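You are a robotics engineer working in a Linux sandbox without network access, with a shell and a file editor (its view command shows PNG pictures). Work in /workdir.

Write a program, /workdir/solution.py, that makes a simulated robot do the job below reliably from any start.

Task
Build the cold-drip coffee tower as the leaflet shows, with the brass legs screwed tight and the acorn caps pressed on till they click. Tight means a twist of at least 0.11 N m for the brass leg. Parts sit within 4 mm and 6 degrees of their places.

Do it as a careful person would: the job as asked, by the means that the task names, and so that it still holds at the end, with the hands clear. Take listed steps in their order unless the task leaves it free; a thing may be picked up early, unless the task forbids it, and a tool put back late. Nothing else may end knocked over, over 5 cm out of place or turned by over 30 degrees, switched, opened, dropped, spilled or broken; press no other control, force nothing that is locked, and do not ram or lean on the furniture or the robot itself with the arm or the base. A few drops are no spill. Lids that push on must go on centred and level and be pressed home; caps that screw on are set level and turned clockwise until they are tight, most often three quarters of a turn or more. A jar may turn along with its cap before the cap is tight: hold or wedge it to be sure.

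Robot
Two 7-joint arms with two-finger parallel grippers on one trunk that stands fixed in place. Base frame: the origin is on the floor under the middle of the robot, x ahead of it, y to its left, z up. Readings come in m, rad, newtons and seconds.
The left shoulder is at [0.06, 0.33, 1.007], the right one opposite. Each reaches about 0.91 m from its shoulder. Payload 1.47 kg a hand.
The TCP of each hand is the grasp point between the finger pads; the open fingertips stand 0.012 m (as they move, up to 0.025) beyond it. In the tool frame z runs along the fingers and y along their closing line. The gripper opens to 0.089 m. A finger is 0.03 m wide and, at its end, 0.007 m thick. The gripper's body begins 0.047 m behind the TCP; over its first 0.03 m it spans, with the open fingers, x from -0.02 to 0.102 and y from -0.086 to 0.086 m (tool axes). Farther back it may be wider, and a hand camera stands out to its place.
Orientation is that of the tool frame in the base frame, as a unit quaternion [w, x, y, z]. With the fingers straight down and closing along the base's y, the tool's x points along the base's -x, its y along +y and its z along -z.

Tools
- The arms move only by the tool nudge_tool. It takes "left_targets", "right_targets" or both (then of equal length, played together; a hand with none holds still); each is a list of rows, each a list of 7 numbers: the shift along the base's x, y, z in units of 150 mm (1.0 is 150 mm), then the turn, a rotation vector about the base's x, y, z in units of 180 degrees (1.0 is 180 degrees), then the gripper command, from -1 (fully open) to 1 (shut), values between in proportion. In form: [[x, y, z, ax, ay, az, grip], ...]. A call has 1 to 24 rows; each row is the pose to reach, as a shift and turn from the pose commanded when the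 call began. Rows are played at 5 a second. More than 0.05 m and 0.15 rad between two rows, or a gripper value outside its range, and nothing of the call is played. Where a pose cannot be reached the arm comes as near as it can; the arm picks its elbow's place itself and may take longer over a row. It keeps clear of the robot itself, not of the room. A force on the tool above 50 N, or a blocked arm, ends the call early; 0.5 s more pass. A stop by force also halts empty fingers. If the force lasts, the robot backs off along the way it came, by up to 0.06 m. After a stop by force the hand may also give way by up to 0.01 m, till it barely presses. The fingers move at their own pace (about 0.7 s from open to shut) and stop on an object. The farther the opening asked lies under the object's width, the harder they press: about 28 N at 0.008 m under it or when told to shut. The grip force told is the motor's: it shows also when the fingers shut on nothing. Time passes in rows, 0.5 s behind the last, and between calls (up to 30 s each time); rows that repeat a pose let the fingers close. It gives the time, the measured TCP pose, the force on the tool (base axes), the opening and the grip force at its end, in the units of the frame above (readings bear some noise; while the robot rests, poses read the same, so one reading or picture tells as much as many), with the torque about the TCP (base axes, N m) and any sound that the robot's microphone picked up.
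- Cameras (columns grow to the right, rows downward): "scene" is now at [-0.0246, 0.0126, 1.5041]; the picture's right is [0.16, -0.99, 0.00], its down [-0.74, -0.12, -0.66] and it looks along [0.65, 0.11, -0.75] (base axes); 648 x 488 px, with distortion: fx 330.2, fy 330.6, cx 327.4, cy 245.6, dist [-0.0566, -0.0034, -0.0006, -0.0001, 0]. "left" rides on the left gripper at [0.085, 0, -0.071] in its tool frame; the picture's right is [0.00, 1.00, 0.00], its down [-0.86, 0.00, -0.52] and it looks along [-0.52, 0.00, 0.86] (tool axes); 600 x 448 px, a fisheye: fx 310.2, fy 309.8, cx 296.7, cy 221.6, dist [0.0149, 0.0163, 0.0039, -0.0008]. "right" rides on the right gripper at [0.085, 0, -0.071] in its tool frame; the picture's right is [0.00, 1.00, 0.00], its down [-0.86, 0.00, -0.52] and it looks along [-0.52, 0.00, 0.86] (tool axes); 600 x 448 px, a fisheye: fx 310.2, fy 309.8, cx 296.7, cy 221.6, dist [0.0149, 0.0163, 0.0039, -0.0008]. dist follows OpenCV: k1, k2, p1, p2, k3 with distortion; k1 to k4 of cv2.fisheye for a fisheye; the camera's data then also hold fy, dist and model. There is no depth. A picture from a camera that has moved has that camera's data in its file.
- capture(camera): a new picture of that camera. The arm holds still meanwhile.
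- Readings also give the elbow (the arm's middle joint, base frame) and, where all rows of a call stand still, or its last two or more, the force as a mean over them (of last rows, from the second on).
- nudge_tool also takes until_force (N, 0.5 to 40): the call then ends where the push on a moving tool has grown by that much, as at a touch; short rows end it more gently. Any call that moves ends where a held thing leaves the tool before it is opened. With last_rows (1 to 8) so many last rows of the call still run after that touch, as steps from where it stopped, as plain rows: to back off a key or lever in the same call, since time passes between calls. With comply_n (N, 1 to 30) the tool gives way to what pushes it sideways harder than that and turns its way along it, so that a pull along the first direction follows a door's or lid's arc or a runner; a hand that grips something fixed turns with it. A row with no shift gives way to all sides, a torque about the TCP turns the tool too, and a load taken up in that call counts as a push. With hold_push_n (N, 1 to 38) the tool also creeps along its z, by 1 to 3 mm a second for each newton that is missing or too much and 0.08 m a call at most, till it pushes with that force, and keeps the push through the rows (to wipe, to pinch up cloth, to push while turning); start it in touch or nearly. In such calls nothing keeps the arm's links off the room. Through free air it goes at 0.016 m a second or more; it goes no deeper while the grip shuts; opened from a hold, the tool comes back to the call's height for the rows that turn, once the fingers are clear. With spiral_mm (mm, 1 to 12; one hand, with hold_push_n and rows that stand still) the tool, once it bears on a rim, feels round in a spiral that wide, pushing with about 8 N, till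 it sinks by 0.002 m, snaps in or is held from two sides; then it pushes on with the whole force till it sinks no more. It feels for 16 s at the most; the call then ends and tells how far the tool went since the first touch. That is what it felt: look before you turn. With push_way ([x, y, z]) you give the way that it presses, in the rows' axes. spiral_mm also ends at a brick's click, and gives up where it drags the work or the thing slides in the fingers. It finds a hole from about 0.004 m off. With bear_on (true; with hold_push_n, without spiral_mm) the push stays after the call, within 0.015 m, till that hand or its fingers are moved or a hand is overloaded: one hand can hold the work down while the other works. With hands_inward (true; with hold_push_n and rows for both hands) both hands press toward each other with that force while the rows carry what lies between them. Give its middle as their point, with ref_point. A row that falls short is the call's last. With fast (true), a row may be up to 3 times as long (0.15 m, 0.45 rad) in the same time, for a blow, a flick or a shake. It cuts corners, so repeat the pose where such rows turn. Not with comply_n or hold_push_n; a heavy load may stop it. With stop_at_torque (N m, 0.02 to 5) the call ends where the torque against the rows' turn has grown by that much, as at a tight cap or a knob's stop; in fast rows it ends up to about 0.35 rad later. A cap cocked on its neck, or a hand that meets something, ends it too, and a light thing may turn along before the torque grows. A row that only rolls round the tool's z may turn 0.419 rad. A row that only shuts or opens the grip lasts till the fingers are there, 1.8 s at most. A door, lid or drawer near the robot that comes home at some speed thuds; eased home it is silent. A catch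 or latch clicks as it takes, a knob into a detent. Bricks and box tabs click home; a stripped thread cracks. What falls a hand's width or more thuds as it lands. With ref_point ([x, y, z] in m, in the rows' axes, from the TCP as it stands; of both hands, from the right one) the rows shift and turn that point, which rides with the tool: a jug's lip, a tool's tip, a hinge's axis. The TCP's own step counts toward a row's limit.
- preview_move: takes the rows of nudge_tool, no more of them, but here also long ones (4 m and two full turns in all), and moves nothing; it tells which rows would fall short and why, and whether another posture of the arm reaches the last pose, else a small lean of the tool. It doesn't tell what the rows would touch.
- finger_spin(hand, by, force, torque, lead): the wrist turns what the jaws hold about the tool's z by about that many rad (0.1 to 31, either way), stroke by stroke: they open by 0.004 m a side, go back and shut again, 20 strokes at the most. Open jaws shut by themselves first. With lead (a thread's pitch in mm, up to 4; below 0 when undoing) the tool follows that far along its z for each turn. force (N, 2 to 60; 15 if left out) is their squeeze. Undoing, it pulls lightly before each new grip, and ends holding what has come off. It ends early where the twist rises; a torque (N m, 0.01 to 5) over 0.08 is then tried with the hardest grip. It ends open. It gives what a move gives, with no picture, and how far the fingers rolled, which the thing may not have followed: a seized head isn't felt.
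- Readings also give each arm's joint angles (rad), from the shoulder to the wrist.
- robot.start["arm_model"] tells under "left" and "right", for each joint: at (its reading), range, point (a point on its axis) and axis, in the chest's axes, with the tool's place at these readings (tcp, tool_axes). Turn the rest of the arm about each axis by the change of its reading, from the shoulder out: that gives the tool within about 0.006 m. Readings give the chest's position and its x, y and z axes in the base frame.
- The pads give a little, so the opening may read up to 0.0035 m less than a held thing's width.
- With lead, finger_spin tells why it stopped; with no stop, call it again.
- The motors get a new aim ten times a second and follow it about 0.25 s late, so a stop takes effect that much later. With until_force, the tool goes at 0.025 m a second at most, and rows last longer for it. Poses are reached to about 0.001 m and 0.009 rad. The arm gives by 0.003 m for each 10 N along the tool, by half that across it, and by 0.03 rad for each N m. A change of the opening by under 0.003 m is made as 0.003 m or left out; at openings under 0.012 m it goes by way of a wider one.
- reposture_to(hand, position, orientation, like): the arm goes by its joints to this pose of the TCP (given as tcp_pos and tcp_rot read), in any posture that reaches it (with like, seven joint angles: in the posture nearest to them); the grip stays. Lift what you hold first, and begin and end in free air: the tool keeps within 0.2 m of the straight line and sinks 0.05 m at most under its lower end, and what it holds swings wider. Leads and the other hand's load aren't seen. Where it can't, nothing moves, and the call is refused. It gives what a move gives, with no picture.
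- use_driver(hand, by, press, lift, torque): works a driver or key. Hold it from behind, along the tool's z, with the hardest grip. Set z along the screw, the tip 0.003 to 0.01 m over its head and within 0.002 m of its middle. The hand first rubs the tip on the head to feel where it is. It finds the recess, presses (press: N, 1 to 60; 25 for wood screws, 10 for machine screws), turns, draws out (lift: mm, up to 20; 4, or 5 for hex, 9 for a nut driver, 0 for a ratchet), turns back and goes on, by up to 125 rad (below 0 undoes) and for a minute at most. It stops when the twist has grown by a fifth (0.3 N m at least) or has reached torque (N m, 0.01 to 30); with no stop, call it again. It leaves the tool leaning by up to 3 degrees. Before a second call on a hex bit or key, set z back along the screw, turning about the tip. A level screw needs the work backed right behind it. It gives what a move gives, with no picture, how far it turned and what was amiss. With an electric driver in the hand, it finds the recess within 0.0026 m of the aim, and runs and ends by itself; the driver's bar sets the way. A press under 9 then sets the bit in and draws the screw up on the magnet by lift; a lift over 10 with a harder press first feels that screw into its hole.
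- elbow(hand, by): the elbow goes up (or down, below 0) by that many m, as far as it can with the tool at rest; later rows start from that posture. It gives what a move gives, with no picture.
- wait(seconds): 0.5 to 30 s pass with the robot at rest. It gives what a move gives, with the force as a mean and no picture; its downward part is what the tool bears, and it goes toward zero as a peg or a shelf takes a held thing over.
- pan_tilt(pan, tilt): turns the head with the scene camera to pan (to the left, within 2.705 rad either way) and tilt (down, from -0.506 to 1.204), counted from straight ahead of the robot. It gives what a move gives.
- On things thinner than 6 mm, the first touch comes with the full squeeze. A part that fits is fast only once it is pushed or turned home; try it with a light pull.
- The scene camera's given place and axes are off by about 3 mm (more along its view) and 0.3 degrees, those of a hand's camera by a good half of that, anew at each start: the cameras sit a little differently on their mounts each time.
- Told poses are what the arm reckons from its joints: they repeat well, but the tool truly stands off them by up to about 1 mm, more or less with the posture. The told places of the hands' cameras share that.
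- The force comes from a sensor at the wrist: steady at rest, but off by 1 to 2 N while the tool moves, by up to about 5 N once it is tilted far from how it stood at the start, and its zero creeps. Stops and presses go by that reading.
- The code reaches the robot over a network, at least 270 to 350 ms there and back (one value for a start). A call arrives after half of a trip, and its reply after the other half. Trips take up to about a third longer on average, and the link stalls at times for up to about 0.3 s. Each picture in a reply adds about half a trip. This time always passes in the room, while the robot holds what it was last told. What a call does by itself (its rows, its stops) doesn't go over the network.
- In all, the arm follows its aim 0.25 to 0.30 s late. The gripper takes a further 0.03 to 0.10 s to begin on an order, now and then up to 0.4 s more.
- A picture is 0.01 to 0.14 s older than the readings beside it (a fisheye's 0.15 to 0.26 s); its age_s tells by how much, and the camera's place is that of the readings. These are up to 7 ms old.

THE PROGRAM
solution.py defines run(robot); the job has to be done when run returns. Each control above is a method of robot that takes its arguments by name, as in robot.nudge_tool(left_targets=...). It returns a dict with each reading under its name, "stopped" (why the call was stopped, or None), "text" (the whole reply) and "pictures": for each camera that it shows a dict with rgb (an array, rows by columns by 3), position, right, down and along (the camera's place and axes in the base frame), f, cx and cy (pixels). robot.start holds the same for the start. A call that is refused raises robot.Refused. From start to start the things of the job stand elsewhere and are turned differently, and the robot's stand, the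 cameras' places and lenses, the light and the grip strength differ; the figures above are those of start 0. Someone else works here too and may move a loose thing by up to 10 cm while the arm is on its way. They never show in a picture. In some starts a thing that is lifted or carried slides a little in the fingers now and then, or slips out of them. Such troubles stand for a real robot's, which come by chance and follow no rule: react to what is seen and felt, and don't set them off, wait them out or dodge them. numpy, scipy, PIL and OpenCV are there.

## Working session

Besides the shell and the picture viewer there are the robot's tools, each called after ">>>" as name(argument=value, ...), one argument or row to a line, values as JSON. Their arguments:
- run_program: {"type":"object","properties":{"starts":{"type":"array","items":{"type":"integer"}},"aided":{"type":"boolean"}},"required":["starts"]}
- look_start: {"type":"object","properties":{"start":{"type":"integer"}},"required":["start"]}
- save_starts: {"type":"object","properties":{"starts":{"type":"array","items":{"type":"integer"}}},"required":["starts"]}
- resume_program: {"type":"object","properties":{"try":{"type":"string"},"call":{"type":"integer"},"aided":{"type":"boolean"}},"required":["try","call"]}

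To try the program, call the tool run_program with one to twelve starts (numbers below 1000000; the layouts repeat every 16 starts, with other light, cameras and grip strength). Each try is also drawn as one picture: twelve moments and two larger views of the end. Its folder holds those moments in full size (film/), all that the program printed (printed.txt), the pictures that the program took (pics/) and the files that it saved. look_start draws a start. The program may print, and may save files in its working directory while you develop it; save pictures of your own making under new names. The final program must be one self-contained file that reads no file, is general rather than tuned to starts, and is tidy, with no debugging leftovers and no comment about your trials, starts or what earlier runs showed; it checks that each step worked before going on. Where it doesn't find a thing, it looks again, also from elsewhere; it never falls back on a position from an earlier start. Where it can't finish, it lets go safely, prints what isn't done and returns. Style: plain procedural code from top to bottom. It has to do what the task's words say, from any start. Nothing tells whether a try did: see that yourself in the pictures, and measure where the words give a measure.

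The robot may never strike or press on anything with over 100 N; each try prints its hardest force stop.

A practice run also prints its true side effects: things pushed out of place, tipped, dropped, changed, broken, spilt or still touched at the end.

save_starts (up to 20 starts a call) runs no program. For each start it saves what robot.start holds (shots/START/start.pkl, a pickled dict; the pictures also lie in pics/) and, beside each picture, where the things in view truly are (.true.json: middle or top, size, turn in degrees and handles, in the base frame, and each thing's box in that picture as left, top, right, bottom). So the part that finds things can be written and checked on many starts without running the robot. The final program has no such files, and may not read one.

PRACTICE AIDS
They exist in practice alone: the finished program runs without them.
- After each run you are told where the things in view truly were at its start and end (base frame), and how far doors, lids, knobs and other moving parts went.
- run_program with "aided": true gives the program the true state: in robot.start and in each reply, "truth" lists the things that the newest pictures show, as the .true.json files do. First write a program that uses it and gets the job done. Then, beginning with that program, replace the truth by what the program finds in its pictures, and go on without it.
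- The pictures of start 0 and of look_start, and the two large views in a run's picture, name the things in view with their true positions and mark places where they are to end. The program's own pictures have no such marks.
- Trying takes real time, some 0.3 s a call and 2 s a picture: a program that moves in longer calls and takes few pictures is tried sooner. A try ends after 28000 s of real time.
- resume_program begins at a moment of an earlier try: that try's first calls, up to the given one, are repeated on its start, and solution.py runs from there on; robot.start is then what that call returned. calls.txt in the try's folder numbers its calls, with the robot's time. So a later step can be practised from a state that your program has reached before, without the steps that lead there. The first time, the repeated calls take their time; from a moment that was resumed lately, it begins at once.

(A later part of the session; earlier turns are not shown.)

```bash
cd /workdir && ls && wc -l solution.py src/*.py && ls -d tries/* 2>/dev/null | tail -20; cat /tmp/at.py; cat /tmp/rd.py
```

```text
dev
pics
runs
shots
solution.py
src
start0
v
  1731 solution.py
    94 src/a_cam.py
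   176 src/b1_vis.py
   244 src/b2_parts.py
   191 src/c_arm.py
   179 src/d_plan.py
   573 src/e_handle.py
   298 src/f_steps.py
  3486 total
def _hook2(arm, world, thing, put):
    todo = AT.get(thing['part']['name'])
    if not todo or thing.get('practised'): return False
    thing['practised'] = True
    spot = todo.pop(0)
    if spot is None: return False
    xy = decks(world)[0][0][:2] + spot[:2]
    go(arm, world, over(arm, xy, spot[2], 0, arm['tilt']))
    arm['opening'] = min(FULL_OPENING, thing['part']['width'] + 0.008)
    follow(arm, [shifted(arm, x=0.005)], step=0.003, rest=2)
    dbg('NOTE dropped', thing['part']['name'], arm['position'])
    raise Slipped
DEV['topple'] = _hook2
def _seeded(robot):
    rng = np.random.default_rng(int(robot.start['pictures']['scene']['rgb'].astype(np.int64).sum()) + SALT)
    kinds = list(rng.choice(KINDS, COUNT, replace=False))
    DEV['DROP'] = {}
    for k in kinds:
        skip = int(rng.integers(4)) if k in ('brass leg', 'black post', 'acorn cap') else 0
        DEV['DROP'][str(k)] = [None] * skip + [round(float(rng.uniform(*FRAC)), 2)]
    print(DEV['DROP'])
_run2 = run
def run(robot):
    _seeded(robot); _run2(robot)
_fit = fit
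def fit(arm, world, thing, host, *a):
    try: _fit(arm, world, thing, host, *a)
    except Hindered: raise
    except Unfinished as p:
        if any(thing['part'] is q for q in (LEG, WIDE, POST, NARROW)): raise
        print('FAILED', p); dbg('Unfinished:', p); clear_hand(arm, world)
        gone = [t for t in world['things'] if t is thing or (t['part'] is FILTER and thing['part'] is CUP) or (t['part'] is LID and thing['part'] is TANK)]
        world['fixtures'] += [solid_of(t) for t in gone]
        world['things'][:] = [t for t in world['things'] if not any(t is g for g in gone)]
```

```bash
cd /workdir && python3 dev/final.py; sed -n 1,520p solution.py
```

```text
1731 lines
"""Builds the cold-drip coffee tower of the leaflet with both arms.

Lengths are in metres and angles in radians, in the robot's base frame. The
place of a part is [x, y, z of its foot, yaw]. That of a part which has fallen
askew goes on with its lean, the x and y of a rotation vector.
"""
import cv2
import numpy as np
from scipy.spatial.transform import Rotation

UP = np.array([0.0, 0.0, 1.0])


# ---------------------------------------------------------------- geometry

def wrap(angle, period=2 * np.pi):
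    return (angle + period / 2) % period - period / 2


def direction(angle):
    return np.array([np.cos(angle), np.sin(angle)])


def turned(xy, angle):
    c, s = np.cos(angle), np.sin(angle)
    return np.array([c * xy[0] - s * xy[1], s * xy[0] + c * xy[1]])


def apart(a, b):
    """Distance in the horizontal plane."""
    return float(np.hypot(a[0] - b[0], a[1] - b[1]))


def box_points(low, high, spacing):
    lines = [np.linspace(a, b, 2 + int((b - a) / spacing)) for a, b in zip(low, high)]
    return np.stack(np.meshgrid(*lines), -1).reshape(-1, 3)


def attitude(places):
    """The rotations of places: their yaw and then, if they have one, their lean."""
    lean = np.zeros((*places.shape[:-1], 3))
    lean[..., :places.shape[-1] - 4] = places[..., 4:]
    return Rotation.from_rotvec(lean) * Rotation.from_rotvec(places[..., 3:4] * UP)


def is_askew(place):
    return len(place) > 4


def on_axis(places, height):
    """The point of a part's axis that is so far from its foot."""
    return places[..., :3] + attitude(places).apply(height * UP)


def lean_towards(place, heading):
    """By what angle a part's top leans towards a heading."""
    axis = attitude(place).apply(UP)
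    return float(np.arctan2(axis[:2] @ direction(heading), axis[2]))


def project(view, points):
    """Pixels at which a view shows points of the base frame."""
    q = (points - view['position']) @ view['axes'].T
    k = view['dist']
    if view['model'] == 'fisheye':
        r = np.hypot(q[..., 0], q[..., 1]) + 1e-9
        t = np.arctan2(r, q[..., 2])
        t2 = np.minimum(t * t, 2.5)
        s = t * (1 + t2 * (k[0] + t2 * (k[1] + t2 * (k[2] + t2 * k[3])))) / r
        x, y = q[..., 0] * s, q[..., 1] * s
    else:
        depth = np.maximum(q[..., 2], 1e-3)
        a, b = q[..., 0] / depth, q[..., 1] / depth
        r2 = np.minimum(a * a + b * b, 3.0)
        s = 1 + r2 * (k[0] + r2 * (k[1] + r2 * k[4]))
        x = a * s + 2 * k[2] * a * b + k[3] * (r2 + 2 * a * a)
        y = b * s + k[2] * (r2 + 2 * b * b) + 2 * k[3] * a * b
    return np.stack([view['f'] * x + view['cx'], view['fy'] * y + view['cy']], -1)


def sample(image, pixels):
    """Bilinear values of an image at an array of pixels; zero outside it."""
    flat = pixels.reshape(-1, 2).astype(np.float32)
    grid = np.pad(flat, ((0, -len(flat) % 1024), (0, 0))).reshape(-1, 1024, 2)
    values = cv2.remap(image, grid, None, cv2.INTER_LINEAR)
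    values = values.reshape(-1, *image.shape[2:])[:len(flat)]
    return values.reshape(pixels.shape[:-1] + image.shape[2:])


def remounted(view, error):
    """The view with its camera shifted and turned, in its own axes, from where it was told to be."""
    position, axes = view['told']
    return {**view, 'position': position + error[:3] @ axes,
            'axes': Rotation.from_rotvec(error[3:]).as_matrix().T @ axes}



# ------------------------------------------------------------- edge models
# A model is an array of short edge pieces, each a pair of points
# (x, y, z, u, v, w): x, y, z in the part's own axes, and an offset from there
# that faces the camera: u level towards it, v level across, w up in the picture.

def pieces(points):
    points = np.asarray(points, float)
    return np.stack([points[:-1], points[1:]], 1)


def rim(radius, z, at=(0, 0), arc=(-180, 180), count=None):
    """A level circle; the arc is counted in degrees from the side nearest the camera."""
    count = count or int(np.clip(radius * 1300, 12, 48) * (arc[1] - arc[0]) / 360)
    return pieces([[*at, z, radius * np.cos(a), radius * np.sin(a), 0]
                   for a in np.radians(np.linspace(*arc, count + 1))])


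def flanks(radius, low, high, at=(0, 0)):
    """Both outlines of an upright cylinder."""
    heights = np.linspace(low, high, max(3, int((high - low) / 0.006) + 1))
    return np.vstack([pieces([[*at, z, 0, v, 0] for z in heights]) for v in (-radius, radius)])


def dome(radius, z):
    """The upper outline of a ball."""
    return pieces([[0, 0, z, 0, radius * np.cos(a), radius * np.sin(a)]
                   for a in np.linspace(0, np.pi, 13)])


def oblong(half_x, half_y, z, count=14):
    corners = np.array([[1, 1], [-1, 1], [-1, -1], [1, -1], [1, 1]]) * [half_x, half_y]
    return np.vstack([pieces([[*(a + (b - a) * t), z, 0, 0, 0] for t in np.linspace(0.03, 0.97, count + 1)])
                      for a, b in zip(corners[:-1], corners[1:])])


def placed(model, at, z):
    return model + [at[0], at[1], z, 0, 0, 0]


def outline(view, model, places):
    """Middles and unit normals, in the picture, of a model's pieces at each of the places."""
    places = np.atleast_2d(places)
    axes = attitude(places).as_matrix()
    eye = ((view['position'] - places[:, None, :3]) @ axes)[:, None]
    x, y, z, u, v, w = np.moveaxis(model, -1, 0)
    dx, dy, dz = eye[..., 0] - x, eye[..., 1] - y, eye[..., 2] - z
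    level = np.hypot(dx, dy) + 1e-9
    dx, dy, far = dx / level, dy / level, np.hypot(level, dz)
    u = u - w * dz / far
    points = np.stack([x + u * dx - v * dy, y + u * dy + v * dx, z + w * level / far], -1)
    points = points.reshape(len(places), -1, 3) @ axes.transpose(0, 2, 1) + places[:, None, :3]
    pixels = project(view, points).reshape(len(places), -1, 2, 2)
    along = pixels[:, :, 1] - pixels[:, :, 0]
    along /= np.linalg.norm(along, axis=-1, keepdims=True) + 1e-9
    return pixels.mean(2), np.stack([-along[..., 1], along[..., 0]], -1)


# ------------------------------------------------------------------ seeing

FAINT = 0.3


def prepare(picture, clear=None):
    """A picture with its colour gradients and a field of edge directions."""
    image = np.sqrt(picture['rgb'].astype(np.float32) + 8)
    image = cv2.GaussianBlur(image * (11 / np.percentile(image, 70)), (0, 0), 0.7)
    gx = cv2.Sobel(image, cv2.CV_32F, 1, 0, scale=1 / 8)
    gy = cv2.Sobel(image, cv2.CV_32F, 0, 1, scale=1 / 8)
    xx, yy, xy = (gx * gx).sum(2), (gy * gy).sum(2), (gx * gy).sum(2)
    if clear is None:
        clear = np.ones(xx.shape, np.float32)
    field = np.dstack([xx - yy, 2 * xy]) * (clear / (xx + yy + FAINT ** 2))[..., None]
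    axes = np.array([picture['right'], picture['down'], picture['along']])
    return {**picture, 'axes': axes, 'told': (np.array(picture['position']), axes),
            'gx': gx, 'gy': gy, 'field': field, 'clear': clear}


def match(views, model, places, blur=0.0):
    """How well the edges of the views agree with a model at each place, up to 1."""
    places = np.atleast_2d(places)
    total, seen = np.zeros(len(places)), np.zeros(len(places))
    for view in views:
        field = cv2.GaussianBlur(view['field'], (0, 0), blur) if blur else view['field']
        image = np.dstack([field, view['clear']])
        for i in range(0, len(places), 2000):
            middle, n = outline(view, model, places[i:i + 2000])
            f = sample(image, middle)
            total[i:i + 2000] += (f[..., 0] * (n[..., 0] ** 2 - n[..., 1] ** 2)
                                  + f[..., 1] * 2 * n[..., 0] * n[..., 1]).sum(1)
            seen[i:i + 2000] += f[..., 2].sum(1)
    return total / np.maximum(seen, 0.55 * len(model) * len(views) ** 0.5)


def nearest_edges(view, model, place, reach):
    """For each piece, the edge pixel that lies across from it, its normal and a weight."""
    middle, normal = (a[0] for a in outline(view, model, place))
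    steps = np.arange(-reach, reach + 0.01, 0.25)
    pixels = middle[:, None] + steps[None, :, None] * normal[:, None]
    gx, gy = sample(view['gx'], pixels), sample(view['gy'], pixels)
    nx, ny = normal[:, 0, None, None], normal[:, 1, None, None]
    across = np.linalg.norm(gx * nx + gy * ny, axis=-1)
    along = np.linalg.norm(gy * nx - gx * ny, axis=-1)
    smooth = cv2.GaussianBlur(across, (9, 1), 1.6, borderType=cv2.BORDER_REPLICATE)
    inner = smooth[:, 1:-1]
    peak = (inner > smooth[:, :-2]) & (inner >= smooth[:, 2:]) & (across > 1.5 * along)[:, 1:-1]
    merit = peak * np.sqrt(inner) * np.exp(-0.7 * (steps[1:-1] / reach) ** 2)
    rows, best = np.arange(len(model)), merit.argmax(1) + 1
    before, top, after = (smooth[rows, best + k] for k in (-1, 0, 1))
    offset = steps[best] + 0.125 * np.clip((after - before) / (2 * top - before - after + 1e-9), -1, 1)
    weight = (merit.max(1) > 0) * top ** 2 / (top ** 2 + FAINT ** 2) * (sample(view['clear'], middle) > 0.99)
    return middle + offset[:, None] * normal, normal, weight


def fit_edges(scene, start, spread, reaches=(4, 2.5, 1.5)):
    """Fits parameters to edges. scene(parameters) lists (view, model, place); spread is their prior."""
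    start, spread = np.array(start, float), np.array(spread, float)
    free = np.eye(len(start))[spread > 0] * spread
    steps = np.zeros(len(free))

    def middles(trial):
        return np.vstack([outline(*item)[0][0] for item in scene(start + trial @ free)])

    for reach in reaches:
        edges = [nearest_edges(*item, reach) for item in scene(start + steps @ free)]
        points, normals, weights = (np.concatenate(column) for column in zip(*edges))
        here = middles(steps)
        gaps = ((points - here) * normals).sum(1)
        slopes = np.stack([((middles(steps + 0.01 * unit) - here) * normals).sum(1) * 100
                           for unit in np.eye(len(free))], 1)
        change, trust = np.zeros(len(free)), weights
        for _ in range(8):
            change = np.linalg.solve((slopes.T * trust) @ slopes + 0.25 * np.eye(len(free)),
                                     (slopes.T * trust) @ gaps - 0.25 * steps)
            trust = weights / (1 + ((gaps - slopes @ change) / (0.3 * reach)) ** 2)
        steps = steps + change
    return start + steps @ free


def refine(views, model, place, spread=(0.005, 0.005, 0, 0), **options):
    """The place near the given one that fits best, and its match."""
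    place = fit_edges(lambda p: [(view, model, p) for view in views], place, spread, **options)
    return place, float(match(views, model, place)[0])


def best_first(found):
    return sorted(found, key=lambda item: -item[1])


def grid_around(place, radius, step):
    line = np.arange(-int(radius / step), int(radius / step) + 1) * step
    x, y = np.meshgrid(line, line)
    inside = x * x + y * y <= radius * radius * 1.01
    return np.asarray(place, float) + np.stack([x[inside], y[inside], 0 * x[inside], 0 * x[inside]], 1)


def search(views, model, around, radius, count=1, spacing=0.012):
    """The best places of a model within a radius, as (place, match), best first."""
    distance = min(np.linalg.norm(view['position'] - around[:3] - model[..., 2].mean() * UP) for view in views)
    step = np.clip(distance / 110, 0.001, 0.004)
    places = grid_around(around, radius, step)
    scores = match(views, model, places, blur=1.3)
    found = []
    for _ in range(count + 3):
        best = places[scores.argmax()]
        scores[np.hypot(*(places - best)[:, :2].T) < spacing] = -1
        near = grid_around(best, 1.5 * step, step / 3)
        found.append(refine(views, model, near[match(views, model, near).argmax()], reaches=(2, 1.5)))
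        if scores.max() < 0:
            break
    kept = []
    for place, score in best_first(found):
        if all(apart(place, other) > spacing for other, _ in kept):
            kept.append((place, score))
    return kept[:count]


# ------------------------------------------------------------------- parts

TABLE = 0.755
TRAY = 0.761
CORNERS = np.array([[1, 1], [-1, 1], [-1, -1], [1, -1]]) * [0.058, 0.048]
NEAR_SIDE, FAR_SIDE = (-85, 85), (95, 265)


def at_corners(model, z=0.0):
    return np.vstack([placed(model, corner, z) for corner in CORNERS])


def pin(low, high):
    return np.vstack([rim(0.0037, high - 0.001, arc=FAR_SIDE, count=8), flanks(0.0039, low + 0.003, high - 0.002)])


def rod(bare, shoulder, top):
    return np.vstack([flanks(0.0088, bare, shoulder), rim(0.009, shoulder, arc=(-140, 140), count=16),
                      pin(shoulder, top)])


def held_rod(bare, shoulder, top):
    return np.vstack([rim(0.0088, 0, arc=(-70, 70), count=10), flanks(0.0088, 0.002, bare)[::3],
                      rim(0.009, shoulder, arc=(-140, 140), count=20), pin(shoulder, top),
                      rim(0.003, top, arc=NEAR_SIDE, count=8)])


def profile(*stretches):
    """A round part seen from its side, from the (radius, low, high) of its stretches."""
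    return np.vstack([flanks(*stretch) for stretch in stretches]
                     + [rim(radius, z, arc=(-70, 70), count=min(8, round(500 * radius)))
                        for radius, *ends in stretches for z in ends])


def shelf(hole, corner):
    return np.vstack([oblong(0.075, 0.065, 0.012), rim(hole, 0.012), at_corners(corner)])


def pin_top(height):
    return np.vstack([pin(0.012, height), rim(0.003, height)])


# level: where the foot stands at first; seat: where it stands in the tower; depth: how far it goes in;
# slack: how far off that height a touch still counts as home; tip: height of the fingertips over the foot
# in the grip; width and opening: of the jaws, shut and open; held, fitted: models for these states.
RING = np.vstack([rim(0.0417, 0.0285), rim(0.039, 0.0285)])
BORE = rim(0.0047, 0.012)
BASE = dict(name='base', level=TABLE, half=(0.085, 0.075), height=0.031, deck=0.024, core=RING,
            model=np.vstack([oblong(0.0841, 0.0741, 0.024, count=24), RING, at_corners(rim(0.002, 0.031))]))
LEG = dict(name='brass leg', level=TRAY, radius=0.009, height=0.142, seat=0.783, depth=0.003, slack=0.0023,
           tip=0.080, width=0.018, opening=0.040, model=rod(0.04, 0.110, 0.142), held=held_rod(0.07, 0.110, 0.142))
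CARAFE = dict(name='carafe', level=TRAY, radius=0.036, height=0.080, seat=0.779, depth=0.005, slack=0.012,
              tip=0.063, width=0.052, opening=0.074,
              model=np.vstack([rim(0.0267, 0.08), rim(0.023, 0.08), rim(0.0268, 0.0645, arc=(-70, 70)),
                               rim(0.036, 0.049, arc=NEAR_SIDE), rim(0.036, 0, arc=(-70, 70))]))
WIDE = dict(name='wide-hole shelf', level=0.779, half=(0.075, 0.065), height=0.012, deck=0.012, seat=0.889,
            depth=0.032, slack=0.008, tip=0.001, width=0.039, opening=0.054, core=rim(0.026, 0.012),
            model=shelf(0.026, BORE), fitted=shelf(0.026, pin_top(0.032)))
CUP = dict(name='grounds cup', level=TRAY, radius=0.032, height=0.068, seat=0.879, depth=0.022, slack=0.012,
           tip=0.042, width=0.050, opening=0.072,
           model=np.vstack([rim(0.0254, 0.068), rim(0.0222, 0.068), rim(0.032, 0.022, arc=(-110, 110)),
                            rim(0.025, 0.026, arc=NEAR_SIDE)]))
FILTER = dict(name='stem filter', level=TRAY, radius=0.018, height=0.082, seat=0.883, depth=0.065, slack=0.015,
              tip=0.069, width=0.0135, opening=0.036,
              model=np.vstack([rim(0.018, 0.005), rim(0.0066, 0.081, arc=FAR_SIDE, count=10),
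                               rim(0.0066, 0.069, arc=NEAR_SIDE, count=10), flanks(0.0066, 0.07, 0.08)]))
POST = dict(name='black post', level=TRAY, radius=0.009, height=0.116, seat=0.901, depth=0.020, slack=0.010,
            tip=0.055, width=0.018, opening=0.040, model=rod(0.035, 0.095, 0.116), held=held_rod(0.045, 0.095, 0.116))
NARROW = dict(name='narrow-hole shelf', level=0.779, half=(0.075, 0.065), height=0.012, deck=0.012, seat=0.996,
              depth=0.021, slack=0.008, tip=0.001, width=0.0473, opening=0.061, core=rim(0.0177, 0.012),
              model=shelf(0.0177, BORE), fitted=shelf(0.0177, pin_top(0.021)))
CAP = dict(name='acorn cap', level=TRAY, radius=0.009, height=0.021, seat=1.0095, depth=0.0075, slack=0.004,
           tip=0.0025, width=0.017, opening=0.034,
           model=np.vstack([dome(0.0089, 0.012), flanks(0.0088, 0.001, 0.012),
                            rim(0.0088, 0, arc=NEAR_SIDE, count=10)]))
TANK = dict(name='drip tank', level=TRAY, radius=0.036, height=0.100, seat=0.984, depth=0.024, slack=0.012,
            tip=0.072, width=0.072, opening=0.089,
            model=np.vstack([rim(0.0364, 0.1), rim(0.0334, 0.1), rim(0.036, 0.0216), rim(0.0167, 0.0234)]))
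LID = dict(name='lid', level=TRAY, radius=0.037, height=0.033, seat=1.076, depth=0.008, slack=0.012,
           tip=0.016, width=0.017, opening=0.040,
           model=np.vstack([rim(0.0372, 0.014, arc=FAR_SIDE), rim(0.0372, 0.011, arc=NEAR_SIDE), rim(0.0063, 0.033)]))

# For a part that has fallen, waist: how far from its foot it is gripped; sway: how far it may lean when it
# is let go; back: how far the hand may tilt backwards; lower: the heights and widths of other grips;
# skew: how far those may be off square; side: its edges once it has toppled; leans: how it then lies,
# if not on its side.
LEG.update(waist=0.09, sway=0.07, lower=[(0.055, 0.018), (0.02, 0.018)],
           side=profile((0.0088, 0, 0.110), (0.0039, 0.114, 0.141)))
CARAFE.update(waist=0.076, sway=0.3, lower=[(0.025, 0.072)], side=profile((0.036, 0, 0.049), (0.0267, 0.0645, 0.08)))
CUP.update(waist=0.055, sway=0.35, side=profile((0.0254, 0.026, 0.068), (0.032, 0.022, 0.026)))
FILTER.update(waist=0.077, sway=0.25, back=0.3, lower=[(0.0025, 0.036)],
              side=profile((0.018, 0, 0.005), (0.002, 0.008, 0.067), (0.0066, 0.069, 0.082)))
POST.update(waist=0.075, sway=0.08, lower=[(0.045, 0.018), (0.015, 0.018)],
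            side=profile((0.0088, 0, 0.095), (0.0039, 0.099, 0.115)))
CAP.update(waist=0.018, sway=0.45, back=0.15, lower=[(0.0105, 0.019)], skew=0.75, side=CAP['model'])
TANK.update(waist=0.07, sway=0.07, lower=[(0.04, 0.072)],
            side=profile((0.036, 0.023, 0.1), (0.0165, 0.008, 0.022), (0.005, 0, 0.008)))
LID.update(waist=0.024, sway=1.15, lower=[(0.011, 0.074)], leans=(2.58,),
           side=np.vstack([rim(0.0325, 0), rim(0.0372, 0.008)]))
WIDE.update(sway=0.6)
NARROW.update(sway=0.6)

TOPPLED = 0.8
SURE_MATCH = 0.75
GOOD_MATCH = 0.42
FAIR_MATCH = 0.3
WEAK_MATCH = 0.22


def find(views, part, around, radius, count=1):
    """Up to count places of a part within a radius, as (place, match), best first."""
    if 'core' not in part:
        return search(views, part['model'], around, radius, count)
    found = []
    for place, _ in search(views, part['core'], around, radius, count + 2):
        places = place + np.outer(np.arange(0, np.pi, 0.012) - place[3], [0, 0, 0, 1])
        best = places[match(views, part['model'], places, blur=1.0).argmax()]
        found.append(refine(views, part['model'], best, spread=(0.005, 0.005, 0, 0.03)))
    return best_first(found)[:count]


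def hull_points(part, place):
    if 'half' in part:
        flat = box_points([-part['half'][0], -part['half'][1], 0], [*part['half'], 0], 0.015)[:, :2]
    else:
        ring = part['radius'] * direction(np.arange(12) * np.pi / 6).T
        flat = np.vstack([ring, ring[::2] / 2, [0, 0]])
    levels = np.linspace(0, part['height'], 2 + int(part['height'] / 0.025))
    points = np.vstack([np.c_[flat, np.full(len(flat), z)] for z in levels])
    return place[:3] + attitude(place).apply(points)


def edges_at(part, lean):
    return part.get('side', part['model']) if lean > TOPPLED else part['model']


def colours(view, points):
    """The red, green and blue in which a view shows points."""
    return np.moveaxis(sample(view['rgb'].astype(np.float32), project(view, points)) + 4, -1, 0)


def is_teal(view, points, margin=1.12):
    """Whether a view shows the colour of the trays at points."""
    red, green, blue = colours(view, points)
    return (green > margin * red) & (blue > 1.05 * red)


def is_bare(view, part, places):
    """Whether a view shows a tray where the waist of a round part would be, or wood where that is black."""
    waists = on_axis(places, part.get('waist', 0))
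    red, _, blue = colours(view, waists)
    wooden = (red > 1.7 * blue) & (part is POST or part is FILTER)
    return (is_teal(view, waists, 1.3) | wooden) & (sample(view['clear'], project(view, waists)) > 0) & (
        'waist' in part)


def track_askew(views, part, place, doubt=1.0):
    """The place of a part that lies askew near the given one, and its match."""
    return refine(views, edges_at(part, np.linalg.norm(place[4:])), place,
                  doubt * np.array([0.005, 0.005, 0.005, 0.03 * ('half' in part), 0.08, 0.08]))


def guess_askew(view, part, around, radius, leans):
    """Places on a level at which one view might show a part with one of the leans."""
    if 'half' in part:
        stances = [(yaw, 0, 0) for yaw in np.arange(0, np.pi, 0.06)]
    else:
        stances = [(0, *(lean * direction(way))) for lean in leans
                   for way in np.arange(0, 2 * np.pi, min(0.3, 0.016 / part['height']) / np.sin(lean))]
    model, guesses, kept = edges_at(part, leans[0]), [], []
    for stance in stances:
        hull = hull_points(part, np.array([0, 0, 0, *stance]))
        foot = around[:3] - [*hull[:, :2].mean(0), hull[:, 2].min()]
        places = np.pad(grid_around(np.zeros(4), radius, 0.004), ((0, 0), (0, 2))) + [*foot, *stance]
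        scores = match([view], model[::1 + len(model) // 40], places, blur=1.8) - is_bare(view, part, places)
        for _ in range(3):
            guesses.append((places[scores.argmax()], scores.max()))
            scores[np.hypot(*(places - guesses[-1][0])[:, :2].T) < 0.015] = -1
    for place, _ in best_first(guesses):
        middle = on_axis(place, part['height'] / 2)
        if len(kept) < 30 and sum(apart(middle, other) < 0.015 for _, other in kept) < 4:
            kept.append((place, middle))
    return [place for place, _ in kept]


def find_askew(views, part, around, radius):
    """Likely places of a part that has fallen on or against something, as (place, match), best first.
    Guesses from single views are rocked, and moved along their lines of sight, until all views agree."""
    random, found = np.random.default_rng(0), []
    spread = np.array([0.002, 0.002, 0.002, 0.03 * ('half' in part), 0.08, 0.08])
    for leans in [(0.01, 0.3, 0.6)] + [part.get('leans', (1.0, 1.3, 1.6, 1.9))] * ('side' in part):
        model = edges_at(part, leans[0])
        for view, rise in zip(views[-2:], (0, 0.015)):
            for place in guess_askew(view, part, around[:3] + rise * UP, radius, leans):
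                sight = (view['position'] - place[:3]) / (view['position'][2] - place[2])
                for scale, blur in ((1, 2.5), (0.6, 2), (0.35, 1.3), (0.2, 1.0)):
                    steps = random.normal(size=(300, 7)) * scale * (np.arange(300) > 0)[:, None]
                    trials = place + steps[:, :6] * spread
                    trials[:, :3] += (0.015 * steps[:, 6:] * sight + attitude(place).apply(part['height'] / 2 * UP)
                                      - attitude(trials).apply(part['height'] / 2 * UP))
                    place = trials[match(views, model[::1 + len(model) // 40], trials, blur).argmax()]
                if sum(is_bare(other, part, place) for other in views) < len(views) / 2:
                    found.append((place, match(views, model, place)[0]))
    return best_first(track_askew(views, part, place) for place, _ in best_first(found)[:30])


def find_trays(view):
    """The corners of the two teal trays, the left one first."""
    step = 0.004
    x, y = np.meshgrid(np.arange(0.25, 1.05, step), np.arange(-0.8, 0.8, step))
    teal = is_teal(view, np.dstack([x, y, 0 * x + TRAY])).astype(np.uint8)
    teal = cv2.morphologyEx(teal, cv2.MORPH_CLOSE, np.ones((3, 3)))
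    contours = cv2.findContours(teal, cv2.RETR_EXTERNAL, cv2.CHAIN_APPROX_SIMPLE)[0]
    boxes = sorted((cv2.minAreaRect(c) for c in contours), key=lambda box: -box[1][0] * box[1][1])[:2]
    trays = [cv2.boxPoints(box) * step + [x.min(), y.min()] for box in boxes if min(box[1]) * step > 0.15]
    return sorted(trays, key=lambda corners: -corners[:, 1].mean())


def fit_mount(views, things, mount, reaches):
    """The camera's mounting error that makes its views agree about the (part, place) things."""
    seen = [[i for i, view in enumerate(views) if in_view(view, part, place)] for part, place in things]

    def scene(values):
        moved = [remounted(view, values[:6]) for view in views]
        return [(moved[i], part['model'], place + [dx, dy, 0, turn])
                for (part, place), indices, (dx, dy, turn) in zip(things, seen, values[6:].reshape(-1, 3))
                for i in indices]

    spread = [0.002, 0.002, 0.003, 0.0013, 0.0013, 0.0013] + [0.005, 0.005, 0.03] * len(things)
    return fit_edges(scene, [*mount, *np.zeros(3 * len(things))], spread, reaches)[:6]


def in_view(view, part, place):
    middles = outline(view, part['model'], place)[0]
    return apart(view['position'], place) < 0.27 and sample(view['clear'], middles).mean() > 0.5


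def track(views, part, place, radius=0.008):
    """A part's place near where it is expected, and its match."""
    step = 0.03 * ('half' in part)
    starts = [search(views, part['model'], place + [0, 0, 0, turn], radius, spacing=radius)[0][0]
              for turn in np.unique(np.arange(-3, 4) * step)]
    fits = [refine(views, part['model'], start, (0.003, 0.003, 0, step), reaches=(3, 2, 1.5)) for start in starts]
    return best_first(fits)[0]


# ------------------------------------------------------------------ moving
```

```bash
cd /workdir && sed -n 520,900p solution.py
```

```text
# ------------------------------------------------------------------ moving

FULL_OPENING = 0.089
SNUG = 0.014
WRIST = 0.247
CAMERA_PLACE = np.array([0.085, 0, -0.071])
CAMERA_AXES = np.array([[0, 1, 0], [-0.8561, 0, -0.5168], [-0.5168, 0, 0.8561]])


class Unfinished(Exception):
    """A step of the job that cannot be completed."""


class Hindered(Unfinished):
    """A move through free air did not get to its end."""


class Slipped(Hindered):
    """The held part has left its place in the fingers."""

    def __str__(self):
        return 'a part slipped in the fingers'


def aim(heading, tilt=0.0):
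    """Fingers down and the camera towards the heading; the tilt swings the fingertips that way."""
    return Rotation.from_euler('xyz', [np.pi, -tilt, heading])


def bearing(arm, point):
    return float(np.arctan2(point[1] - arm['shoulder'][1], point[0] - arm['shoulder'][0]))


def fingertip(gap):
    """How far the fingertips stand beyond the TCP."""
    return np.sqrt(0.055 ** 2 - (gap / 2 - 0.009) ** 2) - 0.030


def tip_depth(gap, tilt):
    """How far the lowest corner of the fingers hangs below the TCP."""
    return fingertip(gap) * np.cos(tilt) + 0.015 * abs(np.sin(tilt))


def hand_boxes(gap):
    """Fingers, knuckles, links, body, camera and wrist as (low corner, high corner) in tool axes."""
    tip, y = fingertip(gap), gap / 2
    half = [([-0.015, y, tip - 0.04], [0.015, y + 0.011, tip]),
            ([-0.018, y + 0.003, tip - 0.075], [0.018, y + 0.026, tip - 0.036]),
            ([-0.018, min(y + 0.006, 0.022), -0.09], [0.018, max(0.06, y + 0.04), tip - 0.068])]
    other = [([a[0], -b[1], a[2]], [b[0], -a[1], b[2]]) for a, b in half]
    return half + other + [([-0.021, -0.05, -0.08], [0.037, 0.05, -0.047]),
                           ([-0.038, -0.062, -0.205], [0.038, 0.062, -0.077]),
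                           ([0.06, -0.024, -0.1], [0.103, 0.024, -0.05]),
                           ([-0.12, -0.06, -0.29], [0.045, 0.06, -0.21])]


def in_reach(arm, pose):
    axis = aim(*pose[3:]).apply(UP)
    to_shoulder = arm['shoulder'] - (pose[:3] - WRIST * axis)
    along = to_shoulder @ axis
    return np.hypot(along, np.linalg.norm(to_shoulder - along * axis) - 0.076) < 0.630


def leaning(arm, pose):
    """The pose with just enough tilt to be in reach; where tilt alone will not do, turned to face ahead."""
    for heading in np.linspace(pose[3], bearing(arm, pose), 4):
        for tilt in np.arange(pose[4], max(1.0, pose[4] + 0.01), 0.02):
            if in_reach(arm, np.array([*pose[:3], heading, tilt])):
                return np.array([*pose[:3], heading, tilt])
    raise Unfinished(f"the {arm['name']} arm cannot reach {np.round(pose[:3], 2)}")


def new_arm(robot, name):
    side = 1 if name == 'left' else -1
    arm = {'robot': robot, 'name': name, 'side': side, 'shoulder': np.array([0.06, 0.33 * side, 1.007]),
           'tray': int(side < 0), 'mount': np.zeros(6), 'opening': FULL_OPENING, 'held': None,
           'load': np.zeros((0, 3)), 'heard': ''}
    note(arm, robot.start)
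    accept_pose(arm)
    arm['usual joints'] = arm['joints']
    return arm


def note(arm, reply):
    name = arm['name']
    arm.update(position=np.array(reply[name + '_tcp_pos']),
               rotation=Rotation.from_quat(np.roll(reply[name + '_tcp_rot'], -1)),
               force=np.array(reply[name + '_contact_force']), twist=reply[name + '_wrist_torque'][2],
               gap=reply[name + '_finger_gap'], joints=list(reply[name + '_joint angles']),
               stopped=reply.get('stopped'), text=reply.get('text', ''))
    arm['heard'] += ''.join(line for line in arm['text'].splitlines() if line.startswith('heard'))


def accept_pose(arm):
    """Takes the measured pose as the commanded one. The heading counts the wrist's whole turn."""
    x, y, z = arm['rotation'].as_matrix().T
    rough = bearing(arm, arm['position']) + arm['side'] * arm['joints'][6]
    heading = rough + wrap(np.arctan2(y[0], -y[1]) - rough)
    arm.update(goal=arm['position'], goal_rotation=arm['rotation'], heading=heading,
               tilt=float(np.arctan2(x[2], -z[2])))


def play(arm, poses, **options):
    """One call of nudge_tool with a row for each pose; True if it ran to its end."""
    grip = float(np.clip(1 - 2 * arm['opening'] / FULL_OPENING, -1, 1))
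    rows = [[*((pose[:3] - arm['goal']) / 0.15).tolist(),
             *((aim(*pose[3:]) * arm['goal_rotation'].inv()).as_rotvec() / np.pi).tolist(), grip]
            for pose in poses]
    note(arm, arm['robot'].nudge_tool(**{arm['name'] + '_targets': rows}, **options))
    last = poses[-1]
    arm.update(goal=last[:3], goal_rotation=aim(*last[3:]), heading=last[3], tilt=last[4])
    complete = not arm['stopped'] and 'out of reach' not in arm['text']
    if not complete or 'hold_push_n' in options:
        accept_pose(arm)
    return complete


def pose_of(arm):
    return np.array([*arm['goal'], arm['heading'], arm['tilt']])


def follow(arm, poses, step=0.04, turn=0.14, rest=0, **options):
    """Moves in straight lines through (x, y, z, heading, tilt) poses; True if it got to the last."""
    rows, start = [], pose_of(arm)
    for end in poses:
        way = end - start
        count = int(np.ceil(max(np.linalg.norm(way[:3]) / step, np.linalg.norm(way[3:]) / turn, 1e-6)))
        rows += list(np.linspace(start, end, count + 1)[1:])
        start = end
    rows += [start] * rest
    return all(play(arm, batch, **options) for batch in np.array_split(rows, int(np.ceil(len(rows) / 21))))


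def shifted(arm, x=0.0, y=0.0, z=0.0, heading=0.0):
    return pose_of(arm) + [x, y, z, heading, 0]


def travel(arm, poses, rest=0, **options):
    """A move through free air, after which the readings correct the reckoned command."""
    if not follow(arm, poses, rest=rest, **options):
        if 'left the tool' in arm['text']:
            raise Slipped
        raise Hindered(f"the {arm['name']} arm was stopped: {arm['stopped'] or 'out of reach'}")
    if rest:
        error = arm['position'] - arm['goal']
        lag = (arm['rotation'] * arm['goal_rotation'].inv()).as_rotvec()
        arm['goal'] = arm['goal'] + error * (1.0 if np.linalg.norm(error) > 0.0013 else 0.3)
        arm['goal_rotation'] = Rotation.from_rotvec(0.5 * lag) * arm['goal_rotation']


def settle(arm, pose):
    """Moves to a pose and trims it to within a millimetre."""
    travel(arm, [pose], step=0.02, rest=2)
    if np.linalg.norm(arm['position'] - pose[:3]) > 0.0009:
        travel(arm, [pose], rest=1)


def feel(arm, pose, force=4, step=0.002):
    """Moves gently towards a pose; True if something was touched on the way."""
    touched = not follow(arm, [pose], step=step, until_force=force)
    if touched and 'left the tool' in arm['text']:
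        raise Slipped
    if touched and not arm['stopped'] and np.linalg.norm(arm['position'] - pose[:3]) > 0.01:
        raise Hindered(f"the {arm['name']} arm was stopped: out of reach")
    return touched


def jaws(arm, opening):
    arm['opening'] = opening
    follow(arm, [pose_of(arm)])


def masked(view, points):
    """The view without what a convex body with these points hides."""
    hidden = np.zeros(view['clear'].shape, np.uint8)
    cv2.fillConvexPoly(hidden, cv2.convexHull(project(view, points).astype(np.int32)), 1)
    clear = view['clear'] * (1 - hidden)
    return {**view, 'clear': clear, 'field': view['field'] * clear[..., None]}


def look(arm):
    """A view from the hand's camera, without the hand itself and the lens's dark corners."""
    picture = dict(arm['robot'].capture(camera=arm['name'])['pictures'][arm['name']])
    picture['position'] = arm['position'] + arm['rotation'].apply(CAMERA_PLACE)
    picture['right'], picture['down'], picture['along'] = arm['rotation'].apply(CAMERA_AXES)
    clear = np.zeros(picture['rgb'].shape[:2], np.float32)
    cv2.circle(clear, (int(picture['cx']), int(picture['cy'])), int(1.1 * picture['f']), 1, -1)
    view = remounted(prepare(picture, cv2.erode(clear, np.ones((7, 7)), borderValue=0)), arm['mount'])
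    for low, high in hand_boxes(arm['gap'])[:-3]:
        view = masked(view, arm['position'] + arm['rotation'].apply(box_points(low, high, 0.02)))
    return view


# ------------------------------------------------------------ keeping clear
# A solid is a column on the table: (place, half sizes, rounding radius, z of its top).

def new_thing(part, place, tray=None):
    return {'part': part, 'place': place, 'stock': place, 'tray': tray, 'built': part is BASE, 'tried': []}


def solid_of(thing):
    part, place = thing['part'], thing['place']
    if is_askew(place):
        hull = hull_points(part, place)
        return box_solid(cv2.boxPoints(cv2.minAreaRect(hull[:, :2].astype(np.float32))), hull[:, 2].max())
    return place, np.array(part.get('half', (0, 0))), part.get('radius', 0), place[2] + part['height']


def box_solid(corners, top):
    side, end = corners[1] - corners[0], corners[2] - corners[1]
    place = np.array([*corners.mean(0), TABLE, np.arctan2(side[1], side[0])])
    return place, np.array([np.linalg.norm(side), np.linalg.norm(end)]) / 2, 0, top


def solids(world, but=None):
    return world['fixtures'] + [solid_of(thing) for thing in world['things'] if thing is not but]


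def aside(points, solid):
    """How far points lie beside a solid."""
    place, half, radius, _ = solid
    local = np.abs(turned((points[:, :2] - place[:2]).T, -place[3]).T) - half
    return np.linalg.norm(np.maximum(local, 0), axis=1) + np.minimum(local.max(1), 0) - radius


def beside_trays(world, points):
    """How far the nearest of the points lies from the trays; below zero inside one."""
    return min(aside(np.atleast_2d(points), box_solid(corners, TRAY)).min() for corners in world['trays'])


def decks(world):
    """The built plates, as solids that end at the face on which a thing could stand."""
    return [(*solid_of(thing)[:3], thing['place'][2] + thing['part']['deck'])
            for thing in world['things'] if thing['built'] and 'deck' in thing['part']]


def has_footing(world, place):
    """Whether the table, a tray or a plate of the tower lies right under a place."""
    if place[2] in (TABLE, TRAY):
        return beside_trays(world, place) > -0.035 if place[2] == TABLE else beside_trays(world, place) < 0.01
    return any(place[2] == deck[3] and aside(place[None], deck)[0] < 0 for deck in decks(world))


def hand_points(gap, turn=0.0):
    """Points of the hand in tool axes. The wrist stays towards the shoulder when the hand turns."""
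    *hand, wrist = [box_points(low, high, 0.014) for low, high in hand_boxes(gap)]
    return np.vstack([*hand, Rotation.from_rotvec(turn * UP).apply(wrist)])


def posed(points, pose):
    return pose[:3] + aim(*pose[3:]).apply(points)


def arm_points(arm, hand, pose):
    """Where the points of the hand are at a pose, and the forearm's underside, which is the steeper
    the more the arm is bent."""
    wrist = posed(-WRIST * UP, pose)
    rise = (arm['shoulder'][2] - wrist[2]) / 2 + min(0.2, 0.9 * (0.76 - np.linalg.norm(wrist - arm['shoulder'])))
    forearm = [[*turned((-back, y), bearing(arm, wrist)), rise * back / 0.42 - 0.04]
               for back in np.arange(0.1, 0.33, 0.025) for y in (-0.04, 0, 0.04)]
    return np.vstack([posed(hand, pose), wrist + forearm])


def crowding(points, columns):
    """How much the points lack of a comfortable distance from the solids."""
    middle = points.mean(0)
    rooms = [np.maximum(aside(points, solid), points[:, 2] - solid[3]).min()
             for solid in columns if apart(solid[0], middle) < 0.4]
    return sum(max(0, 0.012 - room) + 10 * max(0, -room) for room in rooms)


def safe_height(arm, hand, pose, columns, margin=0.015):
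    """The lowest z of the TCP at which the arm and its load pass over everything."""
    points = arm_points(arm, hand, pose) - pose[2] * UP
    height = TRAY + margin - points[:, 2].min()
    for solid in columns:
        near = aside(points, solid) < margin
        if near.any():
            height = max(height, solid[3] + margin - points[near, 2].min())
    return height


def go(arm, world, end, rest=2):
    """Goes over everything in the way to a pose, or to the lowest safe height above it.
    Higher up the hand may have to lean more, so the heights are reckoned in several rounds."""
    start, end = pose_of(arm), np.array(end, float)
    hand = np.vstack([hand_points(arm['gap']), hand_points(max(arm['opening'], arm['gap'])), arm['load']])
    columns = solids(world, arm['held'])
    count = 2 + int(max(apart(start, end) / 0.03, np.linalg.norm(end[3:] - start[3:]) / 0.13))
    poses = np.linspace(start, end, count)
    for _ in range(3):
        need = np.array([safe_height(arm, hand, leaning(arm, pose), columns) for pose in poses])
        need = np.max([need, np.r_[need[0], need[:-1]], np.r_[need[1:], need[-1]], poses[:, 2]], 0)
        poses[:, 2] = np.minimum(np.maximum.accumulate(need), np.maximum.accumulate(need[::-1])[::-1])
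        end[2] = max(end[2], safe_height(arm, hand, leaning(arm, end), columns))
    travel(arm, [leaning(arm, pose) for pose in [*poses, end]], rest=rest)


def over(arm, xy, z, turn=0.0, tilt=0.0):
    return np.array([xy[0], xy[1], z, bearing(arm, xy) + turn, tilt])


def reposture(arm, pose, like):
    note(arm, arm['robot'].reposture_to(hand=arm['name'], position=pose[:3].tolist(), like=like,
                                        orientation=np.roll(aim(*pose[3:]).as_quat(), 1).tolist()))
    accept_pose(arm)


def park(arm, world):
    """Takes the hand out of the way, and there unfolds a wrist that has bent over backwards."""
    pose = over(arm, [0.40, 0.42 * arm['side']], 1.1)
    if arm['joints'][5] < 0:
        go(arm, world, shifted(arm, z=pose[2] - arm['goal'][2]), rest=0)
        go(arm, world, over(arm, pose[:2] + [0.08, 0.03 * arm['side']], pose[2] + 0.05, tilt=arm['tilt']))
    else:
        go(arm, world, pose, rest=0)
    if arm['joints'][5] < 0 or abs(arm['joints'][6]) > 1.5:
        reposture(arm, pose, arm['usual joints'])
        go(arm, world, pose, rest=0)
    arm['usual joints'] = arm['joints']


def bend_back(arm, world, tilt):
    """Bends the wrist over backwards, out of the way of everything, for work with a nearly level hand."""
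    park(arm, world)
    reposture(arm, over(arm, [0.6, 0.45 * arm['side']], 1.05, tilt=tilt), [*arm['joints'][:4], 0.0, -0.9, 0.0])


def grips(arm, part, place, tilt):
    """Ways to hold a part that stands at a place, as (kind, pose); one kind is one hold on the part."""
    z = place[2] + part['tip'] + tip_depth(part['width'], tilt)
    if 'half' not in part:
        return [(0, over(arm, place, z, turn, tilt)) for turn in np.arange(-8, 9) * 0.2]
    ways = []
    for across in place[3] + np.array([0.5, -0.5]) * np.pi:
        xy = place[:2] - (part['half'][1] - part['width'] / 2) * direction(across)
        for side in (1, -1):
            ways.append((side, over(arm, xy, z, wrap(across + side * np.pi / 2 - bearing(arm, xy)), tilt)))
    return [way for way in ways if tilt == 0 and abs(way[1][3] - bearing(arm, way[1])) < 2.5]


def failures(thing, pose):
    """How often a grip much like this one has failed on a thing."""
    return sum(apart(pose, other) < 0.015 and (aim(*pose[3:]).inv() * aim(*other[3:]) * flip).magnitude() < 0.22
               for other in thing['tried'] for flip in Rotation.from_rotvec([0 * UP, np.pi * UP]))


def plan_carry(arm, world, thing, seat):
    """The poses in which to take a thing and to set it on its seat, with the same tilt and hold;
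    None if the hand has no room for that."""
    part, columns = thing['part'], solids(world, thing)
    hand = hand_points(part['opening'])

    def ranked(place, tilt, lift):
        ways = []
        for kind, pose in grips(arm, part, place, tilt):
            if in_reach(arm, pose) and in_reach(arm, pose + [0, 0, lift, 0, 0]):
                turn = abs(pose[3] - bearing(arm, pose))
                ways.append((kind, pose, turn * (0.15 + tilt) + 60 * crowding(arm_points(arm, hand, pose), columns)
                             + 0.4 * failures(thing, pose)))
        return ways

    plans = []
    for tilt in np.arange(0, 0.85, 0.05):
        if plans and tilt > min(plan[0] for plan in plans):
            break
        settings = ranked(seat, tilt, part['depth'] + 0.015)
        plans += [(tilt + cost + more, take, put) for kind, take, cost in ranked(thing['place'], tilt, 0.04)
                  for same, put, more in settings if kind == same]
    cost, take, put = min(plans, key=lambda plan: plan[0], default=(np.inf, None, None))
    return (take, put) if cost < (2 if thing.get('hunted') and not thing.get('moved') else 5) else None


# ---------------------------------------------------------------- handling

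def look_at(arm, world, xy, z, turn=0.0, tilt=0.3):
    go(arm, world, over(arm, xy, z, turn, tilt))
    return look(arm)


def look_from(arm, world, xy, z):
```

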